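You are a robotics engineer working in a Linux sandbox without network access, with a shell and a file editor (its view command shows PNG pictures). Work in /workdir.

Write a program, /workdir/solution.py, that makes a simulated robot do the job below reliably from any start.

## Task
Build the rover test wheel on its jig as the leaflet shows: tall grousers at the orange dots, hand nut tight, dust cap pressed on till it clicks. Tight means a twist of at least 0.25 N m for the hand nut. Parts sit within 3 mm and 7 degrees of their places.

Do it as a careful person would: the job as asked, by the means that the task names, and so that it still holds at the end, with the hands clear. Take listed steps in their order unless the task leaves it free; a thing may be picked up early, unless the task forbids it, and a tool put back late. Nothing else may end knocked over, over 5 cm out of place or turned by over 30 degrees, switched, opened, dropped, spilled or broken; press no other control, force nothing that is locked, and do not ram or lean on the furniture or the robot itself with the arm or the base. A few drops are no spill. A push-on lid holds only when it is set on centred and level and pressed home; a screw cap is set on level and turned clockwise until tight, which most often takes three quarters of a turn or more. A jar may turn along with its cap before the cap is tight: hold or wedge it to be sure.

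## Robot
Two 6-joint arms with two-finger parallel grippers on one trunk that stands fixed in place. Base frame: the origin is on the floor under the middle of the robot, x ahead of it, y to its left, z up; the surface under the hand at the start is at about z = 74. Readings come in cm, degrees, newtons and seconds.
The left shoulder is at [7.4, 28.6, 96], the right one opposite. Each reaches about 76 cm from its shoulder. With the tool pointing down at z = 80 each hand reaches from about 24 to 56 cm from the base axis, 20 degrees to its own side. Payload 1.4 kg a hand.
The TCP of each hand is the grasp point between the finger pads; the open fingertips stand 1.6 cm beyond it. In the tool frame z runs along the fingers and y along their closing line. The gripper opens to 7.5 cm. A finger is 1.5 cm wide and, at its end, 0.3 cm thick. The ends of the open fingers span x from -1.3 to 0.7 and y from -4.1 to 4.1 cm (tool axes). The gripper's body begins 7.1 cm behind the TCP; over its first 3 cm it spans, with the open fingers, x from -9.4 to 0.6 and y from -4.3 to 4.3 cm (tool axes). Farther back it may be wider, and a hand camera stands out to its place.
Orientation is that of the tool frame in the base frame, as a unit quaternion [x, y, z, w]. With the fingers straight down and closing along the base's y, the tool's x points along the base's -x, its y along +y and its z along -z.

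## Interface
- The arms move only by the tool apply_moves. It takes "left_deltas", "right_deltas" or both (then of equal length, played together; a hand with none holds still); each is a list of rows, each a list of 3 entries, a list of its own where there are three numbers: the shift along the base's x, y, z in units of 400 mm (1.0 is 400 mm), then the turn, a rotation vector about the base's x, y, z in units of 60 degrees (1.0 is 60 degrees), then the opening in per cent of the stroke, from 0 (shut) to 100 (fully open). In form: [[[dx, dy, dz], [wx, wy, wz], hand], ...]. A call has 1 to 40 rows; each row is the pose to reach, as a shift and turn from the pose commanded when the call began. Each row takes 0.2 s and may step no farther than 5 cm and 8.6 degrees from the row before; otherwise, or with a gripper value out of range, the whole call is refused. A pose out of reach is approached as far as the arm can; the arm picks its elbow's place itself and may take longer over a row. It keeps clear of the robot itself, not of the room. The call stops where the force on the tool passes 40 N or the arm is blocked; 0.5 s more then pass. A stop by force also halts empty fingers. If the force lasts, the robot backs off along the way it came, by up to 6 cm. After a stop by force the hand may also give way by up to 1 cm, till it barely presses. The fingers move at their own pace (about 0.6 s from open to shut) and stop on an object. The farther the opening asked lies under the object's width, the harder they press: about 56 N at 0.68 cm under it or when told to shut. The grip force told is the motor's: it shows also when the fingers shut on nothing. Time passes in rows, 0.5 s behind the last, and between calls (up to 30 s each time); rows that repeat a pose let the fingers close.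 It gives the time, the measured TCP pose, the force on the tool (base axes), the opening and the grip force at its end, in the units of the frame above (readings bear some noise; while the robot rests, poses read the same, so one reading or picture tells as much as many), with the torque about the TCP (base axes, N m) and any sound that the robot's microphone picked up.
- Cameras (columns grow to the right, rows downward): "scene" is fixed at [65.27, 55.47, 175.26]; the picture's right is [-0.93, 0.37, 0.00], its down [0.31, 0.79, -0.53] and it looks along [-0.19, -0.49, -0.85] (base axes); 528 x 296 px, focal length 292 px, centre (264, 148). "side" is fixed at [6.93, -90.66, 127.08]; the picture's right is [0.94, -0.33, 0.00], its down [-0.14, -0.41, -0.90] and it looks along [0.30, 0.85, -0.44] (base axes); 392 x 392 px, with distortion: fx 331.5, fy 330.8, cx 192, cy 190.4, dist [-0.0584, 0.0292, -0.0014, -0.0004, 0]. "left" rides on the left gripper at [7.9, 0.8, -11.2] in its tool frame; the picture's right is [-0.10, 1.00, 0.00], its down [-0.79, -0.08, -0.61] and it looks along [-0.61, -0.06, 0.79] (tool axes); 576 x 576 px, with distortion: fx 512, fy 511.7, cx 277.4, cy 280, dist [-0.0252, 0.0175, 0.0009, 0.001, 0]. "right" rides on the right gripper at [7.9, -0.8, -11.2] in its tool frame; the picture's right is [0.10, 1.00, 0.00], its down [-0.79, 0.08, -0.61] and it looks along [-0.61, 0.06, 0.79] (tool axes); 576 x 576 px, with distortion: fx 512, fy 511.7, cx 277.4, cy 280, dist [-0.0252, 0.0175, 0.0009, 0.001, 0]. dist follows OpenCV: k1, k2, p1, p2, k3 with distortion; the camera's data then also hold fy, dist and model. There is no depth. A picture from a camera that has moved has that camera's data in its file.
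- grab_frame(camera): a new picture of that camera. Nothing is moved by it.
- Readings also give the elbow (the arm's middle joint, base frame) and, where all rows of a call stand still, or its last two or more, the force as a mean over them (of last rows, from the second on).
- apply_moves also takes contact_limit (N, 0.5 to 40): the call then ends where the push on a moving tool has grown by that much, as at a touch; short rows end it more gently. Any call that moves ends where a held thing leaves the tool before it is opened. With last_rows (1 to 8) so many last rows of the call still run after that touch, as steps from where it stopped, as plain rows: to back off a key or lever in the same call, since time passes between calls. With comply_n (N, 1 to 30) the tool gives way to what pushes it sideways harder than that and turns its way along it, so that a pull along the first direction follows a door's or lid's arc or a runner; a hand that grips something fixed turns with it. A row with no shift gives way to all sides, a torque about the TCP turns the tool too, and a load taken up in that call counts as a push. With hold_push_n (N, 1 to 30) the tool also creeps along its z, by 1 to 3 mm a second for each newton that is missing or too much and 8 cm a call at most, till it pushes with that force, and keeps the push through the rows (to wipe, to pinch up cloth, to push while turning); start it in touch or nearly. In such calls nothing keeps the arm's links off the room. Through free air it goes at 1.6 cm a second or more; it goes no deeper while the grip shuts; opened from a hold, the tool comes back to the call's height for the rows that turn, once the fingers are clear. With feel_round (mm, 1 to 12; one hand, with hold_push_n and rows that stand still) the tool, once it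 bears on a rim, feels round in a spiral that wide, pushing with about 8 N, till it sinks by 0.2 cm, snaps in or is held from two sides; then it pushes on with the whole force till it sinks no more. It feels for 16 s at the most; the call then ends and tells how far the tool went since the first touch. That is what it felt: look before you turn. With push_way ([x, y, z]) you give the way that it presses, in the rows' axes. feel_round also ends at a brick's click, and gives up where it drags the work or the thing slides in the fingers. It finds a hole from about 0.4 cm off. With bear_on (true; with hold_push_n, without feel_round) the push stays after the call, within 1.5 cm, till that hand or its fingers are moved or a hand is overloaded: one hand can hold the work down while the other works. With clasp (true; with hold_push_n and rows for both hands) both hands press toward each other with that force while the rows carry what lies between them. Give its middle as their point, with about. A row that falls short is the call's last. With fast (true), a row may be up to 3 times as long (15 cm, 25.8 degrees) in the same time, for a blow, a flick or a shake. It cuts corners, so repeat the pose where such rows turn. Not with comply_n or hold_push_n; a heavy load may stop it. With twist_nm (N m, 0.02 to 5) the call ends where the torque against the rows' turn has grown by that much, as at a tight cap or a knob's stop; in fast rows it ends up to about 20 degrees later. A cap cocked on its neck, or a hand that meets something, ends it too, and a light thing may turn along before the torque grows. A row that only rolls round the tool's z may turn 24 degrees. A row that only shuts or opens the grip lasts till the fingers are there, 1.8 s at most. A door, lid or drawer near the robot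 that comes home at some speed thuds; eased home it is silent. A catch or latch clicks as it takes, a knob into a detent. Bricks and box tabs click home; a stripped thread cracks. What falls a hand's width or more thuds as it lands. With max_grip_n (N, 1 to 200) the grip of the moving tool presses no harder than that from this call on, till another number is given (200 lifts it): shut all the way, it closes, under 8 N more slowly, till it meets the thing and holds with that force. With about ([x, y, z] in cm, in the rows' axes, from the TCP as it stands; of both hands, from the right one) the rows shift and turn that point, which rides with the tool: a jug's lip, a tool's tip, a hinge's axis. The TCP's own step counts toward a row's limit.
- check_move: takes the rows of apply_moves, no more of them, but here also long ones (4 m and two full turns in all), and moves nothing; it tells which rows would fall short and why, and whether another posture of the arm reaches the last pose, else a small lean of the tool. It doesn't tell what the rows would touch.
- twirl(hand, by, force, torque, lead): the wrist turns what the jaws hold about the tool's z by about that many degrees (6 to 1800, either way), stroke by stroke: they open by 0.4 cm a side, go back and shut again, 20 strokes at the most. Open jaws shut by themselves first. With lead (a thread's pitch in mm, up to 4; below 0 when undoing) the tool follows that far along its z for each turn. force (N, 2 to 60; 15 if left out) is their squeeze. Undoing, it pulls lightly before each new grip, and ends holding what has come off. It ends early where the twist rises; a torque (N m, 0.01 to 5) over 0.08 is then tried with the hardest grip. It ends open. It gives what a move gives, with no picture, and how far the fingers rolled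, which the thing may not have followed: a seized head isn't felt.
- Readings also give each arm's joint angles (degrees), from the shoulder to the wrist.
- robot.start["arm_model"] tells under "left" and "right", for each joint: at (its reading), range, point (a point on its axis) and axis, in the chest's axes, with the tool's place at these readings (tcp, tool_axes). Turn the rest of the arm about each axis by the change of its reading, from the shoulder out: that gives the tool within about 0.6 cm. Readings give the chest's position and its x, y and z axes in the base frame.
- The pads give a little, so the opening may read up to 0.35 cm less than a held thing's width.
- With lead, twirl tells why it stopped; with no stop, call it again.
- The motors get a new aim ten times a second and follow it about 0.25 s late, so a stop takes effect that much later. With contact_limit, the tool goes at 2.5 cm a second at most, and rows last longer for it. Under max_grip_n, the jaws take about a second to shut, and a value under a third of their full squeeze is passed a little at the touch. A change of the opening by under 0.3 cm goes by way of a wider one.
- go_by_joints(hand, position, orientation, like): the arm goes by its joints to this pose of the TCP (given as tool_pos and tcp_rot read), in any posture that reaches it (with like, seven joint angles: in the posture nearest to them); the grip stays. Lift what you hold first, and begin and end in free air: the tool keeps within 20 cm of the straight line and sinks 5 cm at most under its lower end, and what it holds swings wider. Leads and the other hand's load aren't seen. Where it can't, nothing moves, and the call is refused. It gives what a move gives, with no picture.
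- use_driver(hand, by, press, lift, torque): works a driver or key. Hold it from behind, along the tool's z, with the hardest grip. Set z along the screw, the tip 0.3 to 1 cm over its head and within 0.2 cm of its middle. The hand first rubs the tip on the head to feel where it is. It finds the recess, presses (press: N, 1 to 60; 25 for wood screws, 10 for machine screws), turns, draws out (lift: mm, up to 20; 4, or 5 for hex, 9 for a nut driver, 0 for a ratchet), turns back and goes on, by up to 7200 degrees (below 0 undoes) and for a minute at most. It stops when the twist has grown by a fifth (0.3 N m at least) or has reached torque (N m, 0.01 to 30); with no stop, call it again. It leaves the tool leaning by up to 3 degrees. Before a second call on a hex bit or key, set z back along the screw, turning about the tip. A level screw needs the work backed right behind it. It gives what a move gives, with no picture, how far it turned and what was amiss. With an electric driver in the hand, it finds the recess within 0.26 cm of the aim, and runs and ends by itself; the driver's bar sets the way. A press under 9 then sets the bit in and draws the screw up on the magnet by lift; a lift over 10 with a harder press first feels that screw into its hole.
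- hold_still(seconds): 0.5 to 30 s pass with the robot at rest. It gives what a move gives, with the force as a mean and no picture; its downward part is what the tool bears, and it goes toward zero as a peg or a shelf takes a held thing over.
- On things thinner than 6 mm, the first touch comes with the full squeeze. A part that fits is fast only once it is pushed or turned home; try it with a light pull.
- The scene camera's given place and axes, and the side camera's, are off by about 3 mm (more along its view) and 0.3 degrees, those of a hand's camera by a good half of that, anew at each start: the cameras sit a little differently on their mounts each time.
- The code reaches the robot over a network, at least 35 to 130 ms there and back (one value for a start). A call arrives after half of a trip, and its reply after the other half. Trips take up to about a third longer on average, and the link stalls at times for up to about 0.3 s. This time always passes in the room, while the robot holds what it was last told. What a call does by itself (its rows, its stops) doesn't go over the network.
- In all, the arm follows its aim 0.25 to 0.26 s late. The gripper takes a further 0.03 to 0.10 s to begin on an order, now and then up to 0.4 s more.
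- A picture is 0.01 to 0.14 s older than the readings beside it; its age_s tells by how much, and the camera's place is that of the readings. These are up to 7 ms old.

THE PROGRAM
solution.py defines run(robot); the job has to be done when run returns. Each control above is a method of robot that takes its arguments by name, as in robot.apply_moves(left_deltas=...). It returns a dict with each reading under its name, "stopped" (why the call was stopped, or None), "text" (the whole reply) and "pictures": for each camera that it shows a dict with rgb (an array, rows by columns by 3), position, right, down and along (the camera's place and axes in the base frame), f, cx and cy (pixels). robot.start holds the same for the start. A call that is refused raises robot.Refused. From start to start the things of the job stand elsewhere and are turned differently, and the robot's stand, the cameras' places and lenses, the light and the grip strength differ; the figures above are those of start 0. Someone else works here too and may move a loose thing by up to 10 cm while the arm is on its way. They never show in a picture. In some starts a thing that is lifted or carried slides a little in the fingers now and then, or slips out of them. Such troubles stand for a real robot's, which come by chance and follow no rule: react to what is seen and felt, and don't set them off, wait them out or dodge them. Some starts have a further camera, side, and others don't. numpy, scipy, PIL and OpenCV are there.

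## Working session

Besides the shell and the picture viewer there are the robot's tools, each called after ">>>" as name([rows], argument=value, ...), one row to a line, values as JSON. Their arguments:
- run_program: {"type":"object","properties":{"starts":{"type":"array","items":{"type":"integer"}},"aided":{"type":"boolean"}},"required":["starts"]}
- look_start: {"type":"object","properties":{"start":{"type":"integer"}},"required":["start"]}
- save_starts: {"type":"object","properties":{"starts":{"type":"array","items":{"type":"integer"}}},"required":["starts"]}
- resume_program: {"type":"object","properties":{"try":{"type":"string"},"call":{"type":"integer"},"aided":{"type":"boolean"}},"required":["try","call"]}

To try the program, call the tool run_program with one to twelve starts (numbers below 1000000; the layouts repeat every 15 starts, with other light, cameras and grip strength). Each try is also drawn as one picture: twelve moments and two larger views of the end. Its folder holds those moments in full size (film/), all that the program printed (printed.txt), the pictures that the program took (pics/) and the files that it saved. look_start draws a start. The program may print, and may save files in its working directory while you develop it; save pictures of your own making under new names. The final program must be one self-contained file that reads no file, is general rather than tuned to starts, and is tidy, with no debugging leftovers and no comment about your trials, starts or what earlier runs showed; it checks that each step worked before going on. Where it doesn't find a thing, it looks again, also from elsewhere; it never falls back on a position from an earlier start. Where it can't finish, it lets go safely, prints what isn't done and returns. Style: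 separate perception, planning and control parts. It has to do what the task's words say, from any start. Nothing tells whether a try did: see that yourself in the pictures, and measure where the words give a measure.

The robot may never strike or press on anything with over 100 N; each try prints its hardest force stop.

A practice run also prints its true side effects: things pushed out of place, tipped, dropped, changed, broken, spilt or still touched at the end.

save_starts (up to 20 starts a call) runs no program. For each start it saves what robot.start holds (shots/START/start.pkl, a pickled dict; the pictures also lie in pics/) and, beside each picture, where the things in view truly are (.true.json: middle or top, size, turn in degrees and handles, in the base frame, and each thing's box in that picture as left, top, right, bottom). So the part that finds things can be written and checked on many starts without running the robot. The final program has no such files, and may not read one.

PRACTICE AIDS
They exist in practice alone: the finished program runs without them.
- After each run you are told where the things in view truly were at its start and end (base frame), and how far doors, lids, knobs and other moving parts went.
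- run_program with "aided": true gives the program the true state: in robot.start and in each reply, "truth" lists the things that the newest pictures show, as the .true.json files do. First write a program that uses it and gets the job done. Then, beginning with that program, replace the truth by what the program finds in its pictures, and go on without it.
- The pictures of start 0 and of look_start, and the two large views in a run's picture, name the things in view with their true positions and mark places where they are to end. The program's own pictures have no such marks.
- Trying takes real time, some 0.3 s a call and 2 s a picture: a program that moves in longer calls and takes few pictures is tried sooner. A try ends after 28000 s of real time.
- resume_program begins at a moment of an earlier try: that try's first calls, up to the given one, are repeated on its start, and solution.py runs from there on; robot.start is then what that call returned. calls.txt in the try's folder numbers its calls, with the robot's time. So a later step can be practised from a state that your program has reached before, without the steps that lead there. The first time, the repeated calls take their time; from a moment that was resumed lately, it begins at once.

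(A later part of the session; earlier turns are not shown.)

```bash
cd /workdir; cat src/d_vision.py
```

```text
# ======================================================================================
# Perception: pictures and model fitting
# ======================================================================================

# Colour contrasts that do not change with shading, as weights of red, green and blue.
CONTRASTS = {"warm": (1, -0.5, -0.5), "orange": (1, -0.5, -0.5), "red": (1, -0.5, -0.5),
             "yellow": (0.5, 0.5, -1), "blue": (-1, 0, 1), "green": (-0.5, 1, -0.5)}
# Lowest hue, highest hue and lowest saturation of the parts' colours.
HUES = {"red": (-15, 12, 0.35), "orange": (12, 38, 0.4), "yellow": (39, 72, 0.33), "blue": (203, 240, 0.42)}


class View:
    """A picture, with the pose of its camera and the things that are known to block the sight."""

    def __init__(self, picture):
        self.image = cv2.GaussianBlur(np.asarray(picture["rgb"], np.float32), (0, 0), 0.6)
        axes = Rotation.from_matrix(np.c_[picture["right"], picture["down"], picture["along"]])
        self.pose = pose_from(axes.as_matrix(), picture["position"])
        self.focal = np.array([picture["f"], picture.get("fy", picture["f"])])
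        self.centre = np.array([picture["cx"], picture["cy"]])
        self.lens = np.array(picture.get("dist", np.zeros(5)), float)
        self.size = np.array(self.image.shape[1::-1])
        self.hand, self.last_row = [], self.size[1]
        self.features = {"any": self.image / math.sqrt(3)}

    def project(self, points):
        local = transform(inv(self.pose), points)
        x, y = np.moveaxis(np.clip(local[..., :2] / np.maximum(local[..., 2:], 0.5), -3, 3), -1, 0)
        k1, k2, p1, p2, k3 = self.lens
        r = np.minimum(x * x + y * y, 1.0)
        gain = 1 + r * (k1 + r * (k2 + r * k3))
        return np.stack([x * gain + 2 * p1 * x * y + p2 * (r + 2 * x * x),
                         y * gain + 2 * p2 * x * y + p1 * (r + 2 * y * y)], -1) * self.focal + self.centre

    def point_at(self, pixel, z):
        """Where the ray through a pixel meets the level z."""
        flat = cv2.undistortPoints(((pixel - self.centre) / self.focal).reshape(1, 1, 2), np.eye(3), self.lens)
        ray = self.pose[:3, :3] @ np.append(flat, 1)
        return self.pose[:3, 3] + ray * (z - self.pose[2, 3]) / min(ray[2], -0.01)

    def contains(self, pixels, border=0.0):
        return ((pixels >= border) & (pixels <= np.array([self.size[0], self.last_row]) - 1 - border)).all(-1)

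    def feature(self, name):
        if name not in self.features:
            if name in ("bright", "dark"):
                self.features[name] = self.image.mean(2) * (1 if name == "bright" else -1)
            else:
                self.features[name] = 300 * (self.image @ np.float32(CONTRASTS[name])) / (self.image.sum(2) + 30)
        return self.features[name]

    def coloured(self, colour, strictness=1.0):
        if "hsv" not in self.features:
            self.features["hsv"] = cv2.cvtColor(self.image, cv2.COLOR_RGB2HSV)
        hue, saturation, value = np.moveaxis(self.features["hsv"], -1, 0)
        low, high, least = HUES[colour]
        return ((hue - low) % 360 < high - low) & (saturation > least * strictness) & (value * saturation > 14 * strictness)

    def outlines(self, thing):
        return [cv2.convexHull(self.project(transform(thing.pose, solid.corners)).astype(np.float32))[:, 0]
                for solid in thing.shape.solids]

    def covered(self, things, margin=0):
        """The pixels that the things cover."""
        mask = np.zeros(self.image.shape[:2], np.uint8)
        for thing in things:
            paint(mask, self.outlines(thing))
        return cv2.dilate(mask, np.ones((2 * margin + 1,) * 2, np.uint8)) > 0

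    def blocked(self, things=()):
        mask = self.covered([*self.hand, *things], 4)
        mask[self.last_row:] = True
        return mask

    def sample(self, image, pixels):
        pixels = pixels.astype(np.float32)
        return cv2.remap(np.asarray(image, np.float32), pixels[..., 0], pixels[..., 1], cv2.INTER_LINEAR)

    def find_edges(self, feature, pixels, normals, radius):
        """How far along its normal from each pixel the likeliest edge lies; NaN if there is none."""
        steps = np.arange(-radius - 1, radius + 1.01, 0.5)
        profile = self.sample(self.feature(feature), pixels[:, None] + steps[:, None] * normals[:, None])
        slope = profile[:, :-2] - profile[:, 2:]
        slope = norm(slope, axis=2) if slope.ndim == 3 else slope
        before, here, after, steps = slope[:, :-2], slope[:, 1:-1], slope[:, 2:], steps[2:-2]
        peak = (here >= before) & (here > after) & (here > 2.5)
        score = peak * np.sqrt(np.abs(here)) * np.exp(-(steps / radius) ** 2)
        best = np.arange(len(pixels)), score.argmax(1)
        curve = np.minimum(before[best] - 2 * here[best] + after[best], -1e-6)
        return np.where(score[best] > 0, steps[best[1]] + (before[best] - after[best]) / (4 * curve), np.nan)


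def paint(mask, outlines, origin=0.0):
    for outline in outlines:
        cv2.fillConvexPoly(mask, np.round((outline - origin) * 16).astype(np.int32), 1, cv2.LINE_8, 4)
    return mask


def silhouette(view, thing, spacing=3.0):
    """Points along the outline of a thing as the view sees it, in the thing's frame."""
    pixels = [view.project(transform(thing.pose, s.corners)).astype(np.float32) for s in thing.shape.solids]
    hulls = [cv2.convexHull(p, clockwise=True, returnPoints=False)[:, 0] for p in pixels]
    points = []
    for k, (solid, hull) in enumerate(zip(thing.shape.solids, hulls)):
        ends = np.append(hull, hull[0])
        along = np.append(0, np.cumsum(norm(np.diff(pixels[k][ends], axis=0), axis=1)))
        marks = np.linspace(0, along[-1], int(np.clip(along[-1] / spacing, 12, 160)), endpoint=False) + 0.3
        side = np.minimum(np.searchsorted(along, marks), len(hull)) - 1
        share = ((marks - along[side]) / np.maximum(np.diff(along)[side], 1e-6))[:, None]
        a, b = ends[side], ends[side + 1]
        outside = np.ones(len(marks), bool)
        for other, other_hull in zip(pixels[:k] + pixels[k + 1:], hulls[:k] + hulls[k + 1:]):
            outside &= [cv2.pointPolygonTest(other[other_hull], tuple(map(float, p)), True) < -0.5
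                        for p in pixels[k][a] * (1 - share) + pixels[k][b] * share]
        start, step = solid.corners[a], solid.corners[b] - solid.corners[a]
        points.append(np.c_[start + share * step, unit(step)][outside])
    return np.vstack(points)


def in_sight(view, thing, points, blockers, margin):
    """Which of the points, given in the thing's frame, no blocker hides."""
    points, eye = transform(thing.pose, points), view.pose[:3, 3]
    free = np.ones(len(points), bool)
    for blocker in blockers:
        ways, to_middle = unit(points - eye), blocker.middle - eye
        near = norm(np.cross(ways, to_middle), axis=1) < blocker.shape.radius + margin
        if near.any():
            back = inv(blocker.pose)
            free[near] &= ~blocker.shape.hides(transform(back, points[near]), transform(back, [eye])[0], margin)
    return free


def match_edges(view, thing, blockers, radius):
    """Model points that should show, the pixels where their edges were found, and the normals."""
    edges = [(feature, edge[in_sight(view, thing, edge[:, :3], [thing], -0.03)])
             for feature, edge in thing.shape.edges]
    if thing.shape.outline:
        edges.append((thing.shape.outline, silhouette(view, thing)))
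    features = np.concatenate([np.full(len(edge), feature) for feature, edge in edges])
    edge = np.vstack([edge for _, edge in edges])
    pixels = view.project(transform(thing.pose, edge[:, :3]))
    ways = unit(view.project(transform(thing.pose, edge[:, :3] + 0.02 * edge[:, 3:])) - pixels)
    normals = np.c_[-ways[:, 1], ways[:, 0]]
    shows = view.contains(pixels, radius + 2)
    shows[shows] = in_sight(view, thing, edge[shows, :3], blockers, 0.06 + 0.02 * radius)
    steps = np.full(len(edge), np.nan)
    for feature in np.unique(features[shows]):
        some = shows & (features == feature)
        steps[some] = view.find_edges(feature, pixels[some], normals[some], radius)
    found = pixels + steps[:, None] * normals
    tinted = np.isin(features, list(CONTRASTS)) & ~np.isnan(steps)
    if radius <= 3 and tinted.any():
        # A colour's contrast puts the edge a little inside the part; the plain picture puts it right.
        found[tinted] += 0.5 * normals[tinted]
        found[tinted] += view.find_edges("any", found[tinted], normals[tinted], 1.5)[:, None] * normals[tinted]
    signed = np.isin(features, ["bright", "dark"])
    return edge[shows, :3], found[shows], normals[shows], signed[shows], shows.sum() / max(len(shows), 1)


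class Fit:
    """The pose at which a shape's edges lie best on those of a picture.

    `spread` is the covariance of the first guess and `information` what the picture adds, both
    for nudges in the part's frame. `seen` is the share of its edges that should show, and
    `support` the share of those that was found.
    """

    PIXEL_NOISE, EDGE_BIAS = 0.8, 0.35

    def __init__(self, view, shape, guess, spread, others=(), radii=(8, 5, 3, 2, 2)):
        self.shape, self.pose, self.guess = shape, guess, guess
        self.support = self.seen = self.count = self.error = 0.0
        self.information, self.bias = np.zeros((6, 6)), 0.0
        self.prior = np.diag(np.full(7, self.EDGE_BIAS ** -2))
        self.prior[:6, :6] = inv(spread)
        for radius in radii:
            thing = Thing(shape, self.pose)
            points, found, normals, signed, self.seen = match_edges(view, thing, [*view.hand, *others], radius)
            good = ~np.isnan(found[:, 0])
            if good.sum() < 12:
                self.support = self.count = 0.0
                return
            for _ in range(3):
                errors = self.improve(view, points[good], found[good], normals[good], signed[good], radius)
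            self.count = float((np.abs(errors) < 1.0).sum())
            self.support, self.error = self.count / len(points), float(np.median(np.abs(errors)))

    def improve(self, view, points, found, normals, signed, radius):
        errors = ((view.project(transform(self.pose, points)) - found) * normals).sum(1) + self.bias * signed
        relative = inv(view.pose) @ self.pose
        local = transform(relative, points)
        pull = normals * view.focal / local[:, 2:]
        pull = np.c_[pull, -(pull * local[:, :2]).sum(1) / local[:, 2]] @ relative[:3, :3]
        rows = np.c_[pull, np.cross(points, pull) * RAD, signed]
        scale = max(0.5, radius / 4)
        weights = 1 / (1 + (errors / scale) ** 2) / max(self.PIXEL_NOISE, scale) ** 2
        normal = rows.T @ (rows * weights[:, None])
        away = np.append(offset(inv(self.guess) @ self.pose), self.bias)
        step = -np.linalg.solve(normal + self.prior, rows.T @ (errors * weights) + self.prior @ away)
        self.pose, self.bias = self.pose @ nudge(step[:6]), self.bias + step[6]
        self.information = normal[:6, :6] - np.outer(normal[6, :6], normal[6, :6]) / (normal + self.prior)[6, 6]
        return errors


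def spread_of(sigmas, frame=np.eye(4)):
    """The covariance of independent nudges along the axes of a frame, given in the part's frame."""
    carry = adjoint(frame)
    return carry @ np.diag(np.square(sigmas)) @ carry.T


def level_spread(shape, pose, across, up, tilt, yaw):
    """The same for nudges along the base's axes, about the middle of the part."""
    return spread_of((across, across, up, tilt, tilt, yaw), pose_from(pose[:3, :3].T, shape.middle))


# ======================================================================================
# Perception: finding parts
# ======================================================================================

class Chart:
    """A grid of points over a rectangle of the bench."""

    def __init__(self, xs, ys, step=0.25):
        self.step, self.origin = step, np.array([xs[0], ys[0]])
        self.points = np.stack(np.meshgrid(np.arange(*xs, step), np.arange(*ys, step)), -1)

    def pixels(self, view, z):
        return view.project(np.dstack([self.points, np.full(self.points.shape[:2], z)]))

    def cell(self, position):
        return tuple(np.round((np.asarray(position)[..., :2] - self.origin) / self.step).astype(int).T[::-1])


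def plan_view(shape, yaw, step):
    """A part seen from straight above, and the band around it."""
    half = int((shape.high[X] + 1.2) / step)
    outlines = [cv2.convexHull(np.float32(transform(turn(Z, yaw), solid.corners)[:, :2] / step))[:, 0]
                for solid in shape.solids]
    inside = paint(np.zeros((2 * half + 1,) * 2, np.uint8), outlines, -half)
    if shape is WASHER:
        cv2.circle(inside, (half, half), round(0.5 / step), 0, -1)
    band = cv2.dilate(inside, cv2.getStructuringElement(cv2.MORPH_ELLIPSE, (2 * round(0.9 / step) + 1,) * 2))
    return np.float32(inside), np.float32(band - inside)


def guess_flat(view, shape, chart, floor, others=(), count=3):
    """Likely poses of a part that is known by its top face, with their scores, best first."""
    feature, top = {JIG: (view.feature("blue"), DISC_TOP), DRUM: (view.feature("bright"), DRUM_HEIGHT),
                    COVER: (-view.image[..., 1], 0.4), WASHER: (view.image[..., 0], 0.6)}[shape]
    pixels = chart.pixels(view, floor + top)
    valid = np.float32(view.sample(~view.blocked(others), pixels) > 0.99)
    values = view.sample(feature, pixels) * valid

    def total(image, template):
        return cv2.filter2D(image, -1, template, borderType=cv2.BORDER_CONSTANT)

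    yaws = np.arange(0, shape.period, 6) if shape in (DRUM, COVER) else [0.0]
    scores = []
    for yaw in yaws:
        inside, band = plan_view(shape, yaw, chart.step)
        counts = [np.maximum(total(valid, template), 1) for template in (inside, band)]
        means = [total(values, template) / n for template, n in zip((inside, band), counts)]
        scatter = sum(total(values ** 2, t) / n - m ** 2 for t, n, m in zip((inside, band), counts, means))
        share = np.minimum(counts[0] / inside.sum(), counts[1] / band.sum())
        contrast = means[0] - means[1]
        scores.append(contrast / np.sqrt(np.abs(contrast ** 2 + 2 * scatter) + 100) * np.sqrt(share) * (share > 0.3))
    best, which = np.max(scores, 0), np.argmax(scores, 0)
    guesses = []
    for _ in range(count):
        cell = np.unravel_index(best.argmax(), best.shape)
        guesses.append((float(best[cell]), shift(*chart.points[cell], floor) @ turn(Z, yaws[which[cell]])))
        best[norm(chart.points - chart.points[cell], axis=2) < 2.0] = -1
    return [guess for guess in guesses if guess[0] > 0.25]


def colour_field(view, colour, hiding, others=()):
    """1 where the colour shows, -1 where it does not, and 0 where it is faint or hidden.

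    The colour counts for nothing on the `hiding` things, and its lack for nothing on the others.
    """
    lacking = ~view.coloured(colour, 0.55) & ~view.blocked(others)
    return (np.float32(view.coloured(colour)) - lacking) * ~view.blocked(hiding)


def agreement(view, field, thing):
    """The shares of a thing's outline that show its colour and that show another."""
    outlines = view.outlines(thing)
    area = cv2.contourArea(cv2.convexHull(np.vstack(outlines)))
    mask = paint(np.zeros(field.shape, np.uint8), outlines)
    whole = view.contains(np.vstack(outlines)).all()
    if thing.shape.bore is not None:
        bore = np.float32(view.project(transform(thing.pose, thing.shape.bore)))
        mask -= mask & paint(np.zeros_like(mask), [bore])
        area -= cv2.contourArea(bore)
    values = field[mask > 0]
    area = max(len(values) if whole else area, 1)
    return (values > 0).sum() / area, (values < 0).sum() / area


def guess_coloured(view, shapes, field, blob, floor, count=5):
    """Poses of the shapes whose outlines cover a blob best."""
    rows, columns = np.nonzero(blob)
    pixel = np.array([columns.mean(), rows.mean()])
    depth = norm(view.point_at(pixel, floor + 2) - view.pose[:3, 3])
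    scale, half = min(1.0, 10 * depth / view.focal[0]), 64
    warp = np.c_[np.eye(2) * scale, half - scale * pixel]
    patch = cv2.warpAffine(np.where(blob, field, np.minimum(field, 0)), warp, (2 * half,) * 2)
    guesses = []
    for shape in shapes:
        for stance, yaw in itertools.product(shape.stances, np.arange(0, max(shape.period, 1), 15)):
            pose = shift(z=floor) @ turn(Z, yaw) @ stance
            middle = Thing(shape, pose).middle
            thing = Thing(shape, shift(*(view.point_at(pixel, middle[Z]) - middle)) @ pose)
            outlines = [(outline - pixel) * scale + half for outline in view.outlines(thing)]
            corner = np.floor(np.vstack(outlines).min(0))
            size = np.ceil(np.vstack(outlines).max(0) - corner).astype(int) + 1
            if size.max() < 2 * half:
                template = np.float32(paint(np.zeros(size[::-1], np.uint8), outlines, corner))
                if shape is SPACER:
                    template *= 0.8
                _, score, _, place = cv2.minMaxLoc(cv2.matchTemplate(patch, template, cv2.TM_CCORR))
                moved = view.point_at(pixel + (place - corner) / scale, middle[Z])
                guesses.append((score, Thing(shape, shift(*(moved - middle)) @ pose)))
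    return [thing for _, thing in sorted(guesses, key=lambda guess: -guess[0])[:count]]
```

```bash
cd /workdir; cat src/e_bench.py
```

```text
# ======================================================================================
# Perception: where the hands truly are
# ======================================================================================

class Calibration:
    """A Kalman filter over the errors of both arms' readings and over the jig's place.

    An arm's error is made of joint offsets, the joints' sag under weight, the way the hand is
    mounted, and a drift that holds only near the posture in which it was seen.
    """

    OFFSET, SAG, MOUNT, DRIFT = (np.arange(6) + 6 * k for k in range(4))
    FIRST = {"left": 0, "right": 24}
    JIG = np.arange(48, 51)
    DRIFT_SIGMA, DRIFT_RANGE = np.array([0.16, 0.1, 0.12, 0.2, 0.2, 0.2]), 25.0

    def __init__(self, readings, jig_pose):
        self.chains = {side: Kinematics(side, readings) for side in SIDES}
        self.seen_at = {side: np.zeros(6) for side in SIDES}
        arm = np.r_[np.full(6, 1.6), 0.01, 0.1, 0.1, 0.4, 0.4, 0.4, [0.15] * 3, [0.5] * 3, self.DRIFT_SIGMA]
        self.covariance = np.diag(np.r_[arm, arm, 1.0, 1.0, 8.0] ** 2)
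        self.state = np.zeros(51)
        for first in self.FIRST.values():
            self.state[first + self.SAG] = 0, 0.05, 0.05, 0.5, 0.5, 0.5
        self.state[self.JIG] = *jig_pose[:2, 3], yaw_of(jig_pose)

    @property
    def jig_pose(self):
        x, y, yaw = self.state[self.JIG]
        return shift(x, y, MAT_Z) @ turn(Z, yaw)

    def memory(self, side, joints):
        return np.exp(-norm(joints - self.seen_at[side], axis=-1, keepdims=True) / self.DRIFT_RANGE)

    def joint_errors(self, side, joints, load):
        state = self.state[self.FIRST[side]:]
        return (state[self.OFFSET] + state[self.SAG] * self.chains[side].gravity(joints, load)
                + state[self.DRIFT] * self.memory(side, joints))

    def mount(self, side):
        return nudge(self.state[self.FIRST[side] + self.MOUNT])

    def tool(self, side, joints, load):
        """The true tool pose at these joint readings."""
        return self.chains[side].forward(joints + self.joint_errors(side, joints, load)) @ self.mount(side)

    def joints(self, side, tool, load):
        """The joint readings at which the tool is truly at this pose."""
        true = self.chains[side].inverse(tool @ inv(self.mount(side)))
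        return true - self.joint_errors(side, true - self.joint_errors(side, true, load), load)

    def move_on(self, side, joints):
        """Lets the drift fade on the way to a new posture."""
        drift, keep = self.FIRST[side] + self.DRIFT, 0.95 * self.memory(side, joints)[0]
        self.state[drift] *= keep
        self.covariance[drift] *= keep
        self.covariance[:, drift] *= keep
        self.covariance[drift, drift] += (1 - keep ** 2) * self.DRIFT_SIGMA ** 2
        self.seen_at[side] = joints

    def sensitivity(self, view, pose, on_jig):
        """How a part at this pose seems to move in the view with each entry of the state."""
        chain = self.chains[view.side]
        jacobian = chain.jacobian(view.joints)
        tool = np.hstack([jacobian, jacobian * chain.gravity(view.joints, view.load), np.eye(6), jacobian])
        rows = np.zeros((6, len(self.state)))
        rows[:, self.FIRST[view.side] + np.arange(24)] = -adjoint(inv(pose) @ view.tool) @ tool
        if on_jig:
            rows[:, self.JIG] = adjoint(inv(pose) @ shift(*self.jig_pose[:3, 3]))[:, [0, 1, 5]]
        return rows

    def spread(self, view, pose, on_jig=False):
        rows = self.sensitivity(view, pose, on_jig)
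        return rows @ self.covariance @ rows.T

    def place(self, view):
        """Gives a hand camera's view its true pose."""
        view.set_tool(self.tool(view.side, view.joints, view.load))

    def learn(self, view, fit, expected, slack, on_jig):
        """Takes in the fit of a part that lies at the expected pose, give or take the slack."""
        relative, seat = inv(view.pose) @ fit.pose, inv(self.jig_pose) @ expected
        rows = self.sensitivity(view, expected, on_jig)
        noise = inv(fit.information + np.eye(6) * 1e-4) + np.diag([0.02] * 3 + [0.04] * 3) ** 2 + slack
        gain = self.covariance @ rows.T @ inv(rows @ self.covariance @ rows.T + noise)
        before = self.state.copy()
        for _ in range(3):
            expected = self.jig_pose @ seat if on_jig else expected
            surprise = offset(inv(expected) @ view.pose @ relative) + rows @ (self.state - before)
            self.state = before + gain @ surprise
            self.place(view)
        self.covariance -= gain @ rows @ self.covariance
        fit.pose = view.pose @ relative


class HandView(View):
    """A picture from a hand's camera, with the fingers in it."""

    def __init__(self, picture, side, joints, camera, opening, load):
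        super().__init__(picture)
        self.side, self.joints, self.camera, self.opening, self.load = side, joints, camera, opening, load
        self.last_row = int(0.74 * self.size[1])
        self.set_tool(self.pose @ inv(camera))

    def set_tool(self, tool):
        self.tool, self.pose = tool, tool @ self.camera
        self.hand = [Thing(shape, tool @ shift(y=sign * self.opening / 2)) for sign, shape in FINGERS.items()]


def camera_on_hand(view):
    """The camera's true pose in the tool frame, from the open fingertips in its picture; or None."""
    view.hand = []
    fit = Fit(view, FINGERTIPS, view.tool, spread_of([0.2] * 3 + [0.1] * 3), radii=(12, 8, 5, 3, 2, 2))
    view.set_tool(view.tool)
    return inv(fit.pose) @ view.pose if fit.support > 0.65 else None


# ======================================================================================
# Perception: the bench
# ======================================================================================

def fixture(name, solid, seat=None):
    return Thing(Shape(name, [solid]), np.eye(4), seat)


class Bench:
    """All that is known to stand before the robot. The mat and its fittings go with the jig."""

    MAT_X, MAT_Y = (-21.5, 12.5), (-46.0, 46.0)

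    def __init__(self, jig_pose):
        self.jig = Thing(JIG, jig_pose, seat=np.eye(4))
        self.mounted, self.loose = [], []
        x, y = jig_pose[:2, 3]
        self.chart = Chart((x - 32, x + 17), (y - 58, y + 58))
        self.floors = [fixture("mat", box(self.MAT_X, self.MAT_Y, (-6, 0)), shift()),
                       fixture("table", box((10, 130), (-90, 90), (60, TABLE_Z)))]
        self.holders = Thing(HOLDERS, jig_pose, seat=np.eye(4))
        self.post = fixture("washer's post", prism([(1.1, 0), (1.1, WASHER_POST), (0.4, WASHER_POST + 0.7)]),
                            shift(7.5, -18.5))
        self.fittings = [self.holders, self.post]
        backdrop = Convex([(x, y, z) for x, z in ((13.2, -5), (13.2, 8), (30, 27), (70, 27), (70, -5)) for y in (-80, 80)])
        self.furniture = [fixture("leaflet and tray", backdrop, shift()),
                          fixture("robot's platform", box((-10, 16.2), (-43.3, 43.3), (79.8, 86.2))),
                          fixture("robot's mast", box((-9, -1), (-4, 4), (86, 180)))]
        self.set_jig(jig_pose)

    def set_jig(self, pose):
        for thing in self.wheel + self.floors + self.fittings + self.furniture:
            if thing.seat is not None:
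                thing.pose = pose @ thing.seat

    @property
    def wheel(self):
        return [self.jig, *self.mounted]

    @property
    def things(self):
        return self.wheel + self.loose

    def obstacles(self):
        return self.things + self.fittings + self.furniture

    def find(self, shape, among=None):
        return [thing for thing in (self.loose if among is None else among) if thing.shape is shape]

    def forget(self, thing):
        self.loose = [other for other in self.loose if other is not thing]

    def seat_pose(self, seat):
        """Where a seat is; a grouser's goes with the drum, which has some play."""
        if seat.shape not in GROUSERS:
            return self.jig.pose @ seat.pose
        drum = self.find(DRUM, self.mounted)[0]
        mouth = drum.pose @ inv(drum.seat) @ shift(z=GROUSER_HALF) @ seat.pose
        return shift(*mouth[:3, 3]) @ turn(Z, yaw_of(mouth)) @ shift(z=-GROUSER_HALF)

    def off_mat(self, points):
        """How far points lie beyond the mat's edge; below zero for those over the mat."""
        local = (np.asarray(points)[..., :2] - self.jig.pose[:2, 3]) @ self.jig.pose[:2, :2]
        low, high = np.transpose([self.MAT_X, self.MAT_Y])
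        return np.maximum(low - local, local - high).max(-1)

    def floors_near(self, point):
        beyond = self.off_mat(point)
        return [z for z, possible in ((MAT_Z, beyond < 3), (TABLE_Z, beyond > -3)) if possible]

    def can_rest(self, thing, floor):
        if floor == MAT_Z:
            return self.off_mat(thing.middle) < 0.7
        return -0.7 < self.off_mat(transform(thing.pose, thing.shape.corners)).min() < 12

    def zone(self, view):
        """The pixels in which loose parts are looked for."""
        mask = np.zeros(view.image.shape[:2], np.uint8)
        points = self.chart.points
        near = (self.off_mat(points) < 8) & (points[..., X] < self.jig.pose[X, 3] + self.MAT_X[1])
        for z in (TABLE_Z, MAT_Z + 3):
            pixels = self.chart.pixels(view, z)[near]
            mask[tuple(pixels[view.contains(pixels)].astype(int).T[::-1])] = 1
        return cv2.dilate(mask, np.ones((15, 15), np.uint8)) > 0


class Eyes:
    """Keeps the calibration and the bench up to date from pictures."""

    COLOURED = {"orange": (TALL,), "blue": (SHORT,), "yellow": (SPACER, CAP), "red": (NUT,)}
    # How far a part on the jig may lie from its seat: across, up, tilt and yaw.
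    PLAY = {JIG: (0.01, 0.01, 0.01, 0.01), DRUM: (0.05, 0.08, 0.4, 2.0), COVER: (0.05, 0.08, 0.4, 2.0)}

    def __init__(self, calibration, bench):
        self.calibration, self.bench = calibration, bench

    def reseat(self):
        self.bench.set_jig(self.calibration.jig_pose)

    def radii(self, view, shape, pose, spread):
        """Search radii, in pixels, that fall from what the spread allows to the finest."""
        sigma = math.sqrt(np.trace(spread[:3, :3]) + np.trace(spread[3:, 3:]) * (shape.radius * RAD) ** 2)
        first = np.clip(1.5 * sigma * view.focal[0] / distance(pose, view.pose), 5, 20)
        return (*np.geomspace(first, 2, 3 + int(first / 5)), 2)

    def fit(self, view, shape, guess, slack, others=(), on_jig=False):
        spread = slack + self.calibration.spread(view, guess, on_jig)
        return Fit(view, shape, guess, spread, others, self.radii(view, shape, guess, spread))

    def sight_jig(self, view):
        """Finds the bare jig, however far off the readings are, and learns from it."""
        jig, slack = self.bench.jig, spread_of([0.01] * 6)
        x, y = jig.pose[:2, 3]
        spread = self.calibration.spread(view, jig.pose, True)
        guesses = [jig.pose]
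        if np.trace(spread[:3, :3]) > 0.5 ** 2:
            places = guess_flat(view, JIG, Chart((x - 16, x + 16), (y - 16, y + 16)), MAT_Z, count=1)
            yaws = np.arange(0, 72, 12) if spread[5, 5] > 5 ** 2 else [yaw_of(jig.pose)]
            guesses += [pose @ turn(Z, wrap(yaw, 72)) for _, pose in places for yaw in yaws]
        fits = [Fit(view, JIG, guess, spread, radii=(14, 10, 7, 5, 3, 2, 2)) for guess in guesses]
        best = max(fits, key=lambda fit: fit.count)
        if best.support < 0.55 or best.seen < 0.35:
            return False
        if spread[5, 5] > 5 ** 2:
            best.pose = JIG.turned_like(best.pose, jig.pose)
            self.calibration.state[Calibration.JIG[2]] = yaw_of(best.pose)
        self.calibration.learn(view, best, self.calibration.jig_pose, slack, True)
        self.reseat()
        return True

    def sight_holders(self, view, held=()):
        """Learns from the holders, if the view shows enough of them."""
        self.reseat()
        pose, slack = self.bench.jig.pose, spread_of([0.04] * 6)
        spread = slack + self.calibration.spread(view, pose, True)
        fit = Fit(view, HOLDERS, pose, spread, self.bench.things + list(held), (16, 11, 7, 5, 3, 2, 2))
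        if fit.support > 0.7 and fit.count > 70:
            self.calibration.learn(view, fit, pose, slack, True)
            self.reseat()
        note("  holders", fit.support, fit.count, offset(inv(pose) @ fit.pose))

    def sight_wheel(self, view, held=()):
        """Fits the topmost large part on the jig and learns from it. Gives the part, or None."""
        self.reseat()
        thing = [thing for thing in self.bench.wheel if thing.shape in self.PLAY][-1]
        slack = level_spread(thing.shape, thing.pose, *self.PLAY[thing.shape])
        others = [other for other in self.bench.things if other is not thing] + list(held)
        fit = self.fit(view, thing.shape, thing.pose, slack, others, True)
        if fit.support < 0.4 or fit.count < 50:
            return None
        self.calibration.learn(view, fit, thing.pose, slack, True)
        self.reseat()
        thing.pose = fit.pose
        return thing

    def spot_flat(self, view, shape, chart=None):
        """The best fit of a loose drum, cover or washer in the view, or None."""
        others = [thing for thing in self.bench.things if thing.shape is not shape or thing.seat is not None]
        guesses = [pose for _, pose in guess_flat(view, shape, chart or self.bench.chart, MAT_Z, others)]
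        if shape is WASHER:
            post = self.bench.post.pose
            raised = [pose for _, pose in guess_flat(view, shape, chart or self.bench.chart, MAT_Z + WASHER_POST, others)]
            guesses = ([pose for pose in guesses if distance(pose, post) > 2.8]
                       + [pose for pose in raised if distance(pose, post) < 2.5])
        fits = [self.fit(view, shape, pose, level_spread(shape, pose, 0.4, 0.05, 0.1, 4.0), others)
                for pose in guesses if self.bench.off_mat(pose[:3, 3]) < 2]
        fits = [fit for fit in fits if fit.seen > 0.3 and fit.support > (0.7 if shape is WASHER else 0.45)]
        return max(fits, key=lambda fit: fit.support * math.sqrt(fit.seen), default=None)

    def learn_level(self, view, fit):
        """Learns from a large part that lies flat on the mat."""
        expected = shift(*fit.pose[:2, 3], MAT_Z) @ turn(Z, yaw_of(fit.pose))
        self.calibration.learn(view, fit, expected, level_spread(fit.shape, expected, 5, 0.03, 0.05, 20), False)

    def field(self, view, colour, held=()):
        others = [thing for thing in self.bench.loose if thing.shape.colour not in (colour, None)]
        others.append(self.bench.holders)
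        return colour_field(view, colour, self.bench.wheel + self.bench.find(DRUM) + list(held), others)

    def explain(self, view, shapes, field, blob, others):
        """The part that explains a coloured blob best, with a quality from 0 to 1; or None."""
        rows, columns = np.nonzero(blob)
        point = view.point_at(np.array([columns.mean(), rows.mean()]), MAT_Z + 1.5)
        options = []
        for floor in self.bench.floors_near(point):
            for guess in guess_coloured(view, shapes, field, blob, floor):
                slack = level_spread(guess.shape, guess.pose, 0.3, 0.05, 0.3, 10.0)
                spread = slack + self.calibration.spread(view, guess.pose)
                fit = Fit(view, guess.shape, guess.pose, spread, others, (6, 4, 2.5, 2))
                thing = Thing(guess.shape, fit.pose)
                hits, misses = agreement(view, field, thing)
                if fit.support > 0.6 and hits > 0.5 and misses < 0.3 * hits and self.bench.can_rest(thing, floor):
                    options.append((fit.count * fit.support / (1 + fit.error), fit.support * fit.seen, thing))
        return max(options, key=lambda option: option[0])[1:] if options else None

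    def spot_coloured(self, view, colour, field, held=()):
        """The loose parts of a colour that the view shows, each with the quality of its fit."""
        field, found = field.copy(), []
        count, labels = cv2.connectedComponents(np.uint8(field > 0))
        for label in np.unique(labels[self.bench.zone(view) & (labels > 0)]):
            blob, others = labels == label, list(held)
            while 120 < blob.sum() < 40000:
                best = self.explain(view, self.COLOURED[colour], field, blob, others)
                if best is None:
                    break
                found.append(best)
                others.append(best[1])
                covered = view.covered(others[-1:], 2)
                field[covered] = 0
                rest = cv2.morphologyEx(np.uint8(blob & ~covered), cv2.MORPH_OPEN, np.ones((5, 5), np.uint8)) > 0
                blob = rest if rest.sum() < 0.9 * blob.sum() else rest & False
        return found

    def take_stock(self, views, wanted):
        """Finds the wanted loose parts, given as a count for each shape, in views of the whole bench."""
        bench = self.bench
        bench.loose = []
        for shape in (DRUM, COVER, WASHER):
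            fits = [(self.spot_flat(view, shape), view) for view in views if wanted[shape]]
            fits = [(fit, view) for fit, view in fits if fit]
            if fits:
                fit, view = max(fits, key=lambda pair: pair[0].support * math.sqrt(pair[0].seen))
                bench.loose.append(Thing(shape, fit.pose))
        for colour, shapes in self.COLOURED.items():
            if not any(wanted[shape] for shape in shapes):
                continue
            fields = [self.field(view, colour) for view in views]
            options = []
            for view, field in zip(views, fields):
                for quality, thing in self.spot_coloured(view, colour, field):
                    votes = np.sum([agreement(v, f, thing) for v, f in zip(views, fields)], axis=0)
                    options.append((quality + (votes[0] - 2 * votes[1]) / (votes.sum() + 0.5), thing))
            for score, thing in sorted(options, key=lambda option: -option[0]):
                alone = all(norm(thing.middle - other.middle) > 2.2 for other in bench.loose if other.shape.colour)
                if score > 0.6 and alone and len(bench.find(thing.shape)) < wanted[thing.shape]:
                    bench.loose.append(thing)

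    def refresh(self, view, colour):
        """Brings the loose parts of a colour up to date with a view. Gives those that it shows."""
        bench, shown = self.bench, []
        field = self.field(view, colour)
        found = [thing for quality, thing in self.spot_coloured(view, colour, field) if quality > 0.5]
        for thing in [thing for thing in bench.loose if thing.shape.colour == colour]:
            twins = [new for new in found if new.shape is thing.shape and norm(new.middle - thing.middle) < 2]
            hits, misses = agreement(view, field, thing)
            if twins:
                thing.pose = thing.shape.turned_like(twins[0].pose, thing.pose)
                found.remove(twins[0])
                shown.append(thing)
            elif misses > 0.25 and misses > 4 * hits:
                bench.forget(thing)
        bench.loose += found
        return shown + found

    def sight_kind(self, view, shape, near=None):
        """Brings the loose parts of a shape up to date. Gives those that the view shows."""
        if shape.colour:
            return self.refresh(view, shape.colour)
        chart = None if near is None else Chart(near[X] + np.array([-24, 24]), near[Y] + np.array([-24, 24]))
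        fit = self.spot_flat(view, shape, chart)
        if fit is None:
            return []
        if shape is not WASHER:
            self.learn_level(view, fit)
        if not self.bench.find(shape):
            self.bench.loose.append(Thing(shape, fit.pose))
        thing = self.bench.find(shape)[0]
        thing.pose = shape.turned_like(fit.pose, thing.pose)
        return [thing]

    def sight_held(self, view, held):
        """Measures where a part, given in the tool frame, sits in the fingers. Tells whether it could."""
        pinch = shift(*PAD)
        slack = spread_of((0.25, 0.1, 0.25, 1.0, 3.0, 2.0), inv(held.pose) @ pinch)

        def attempt(slide):
            guess = view.tool @ pinch @ slide @ inv(pinch) @ held.pose
            return Fit(view, held.shape, guess, slack, self.bench.wheel, (12, 8, 5, 3, 2, 2))

        best = attempt(np.eye(4))
        if best.support < 0.8:
            down = -view.tool[2, :3]
            slides = [shift(*(down * drop)) @ turn(Y, swing) for drop in (0, 0.6) for swing in (-20, -10, 0, 10, 20)]
            best = max([best, *map(attempt, slides)], key=lambda fit: fit.count * fit.support)
        note("  held", round(best.support, 2), best.count, offset(inv(view.tool @ held.pose) @ best.pose))
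        if best.support < 0.45 or best.count < 20:
            return None
        held.pose = inv(view.tool) @ best.pose
        return best

    def sight_seated(self, view, thing, highest):
        """How far over its seat a part on the jig stands, up to the highest; None if it does not show."""
        shape, others = thing.shape, [other for other in self.bench.things if other is not thing]
        slack = level_spread(shape, thing.pose, 0.07, 0.3, 1.0, 2.0)
        fits = [self.fit(view, shape, shift(z=lift) @ thing.pose, slack, others, True)
                for lift in np.arange(0, highest + 0.3, 0.5)]
        fits = [fit for fit in fits if norm((fit.pose - thing.pose)[:2, 3]) < 0.4]
        best = max(fits, key=lambda fit: fit.count * fit.support ** 2, default=None)
        note("  seated", shape.name, best and (round(best.support, 2), best.count, offset(inv(thing.pose) @ best.pose)))
        if best is None or best.support < 0.55 or best.count < 15:
            return None
        return (best.pose - thing.pose)[Z, 3]
```

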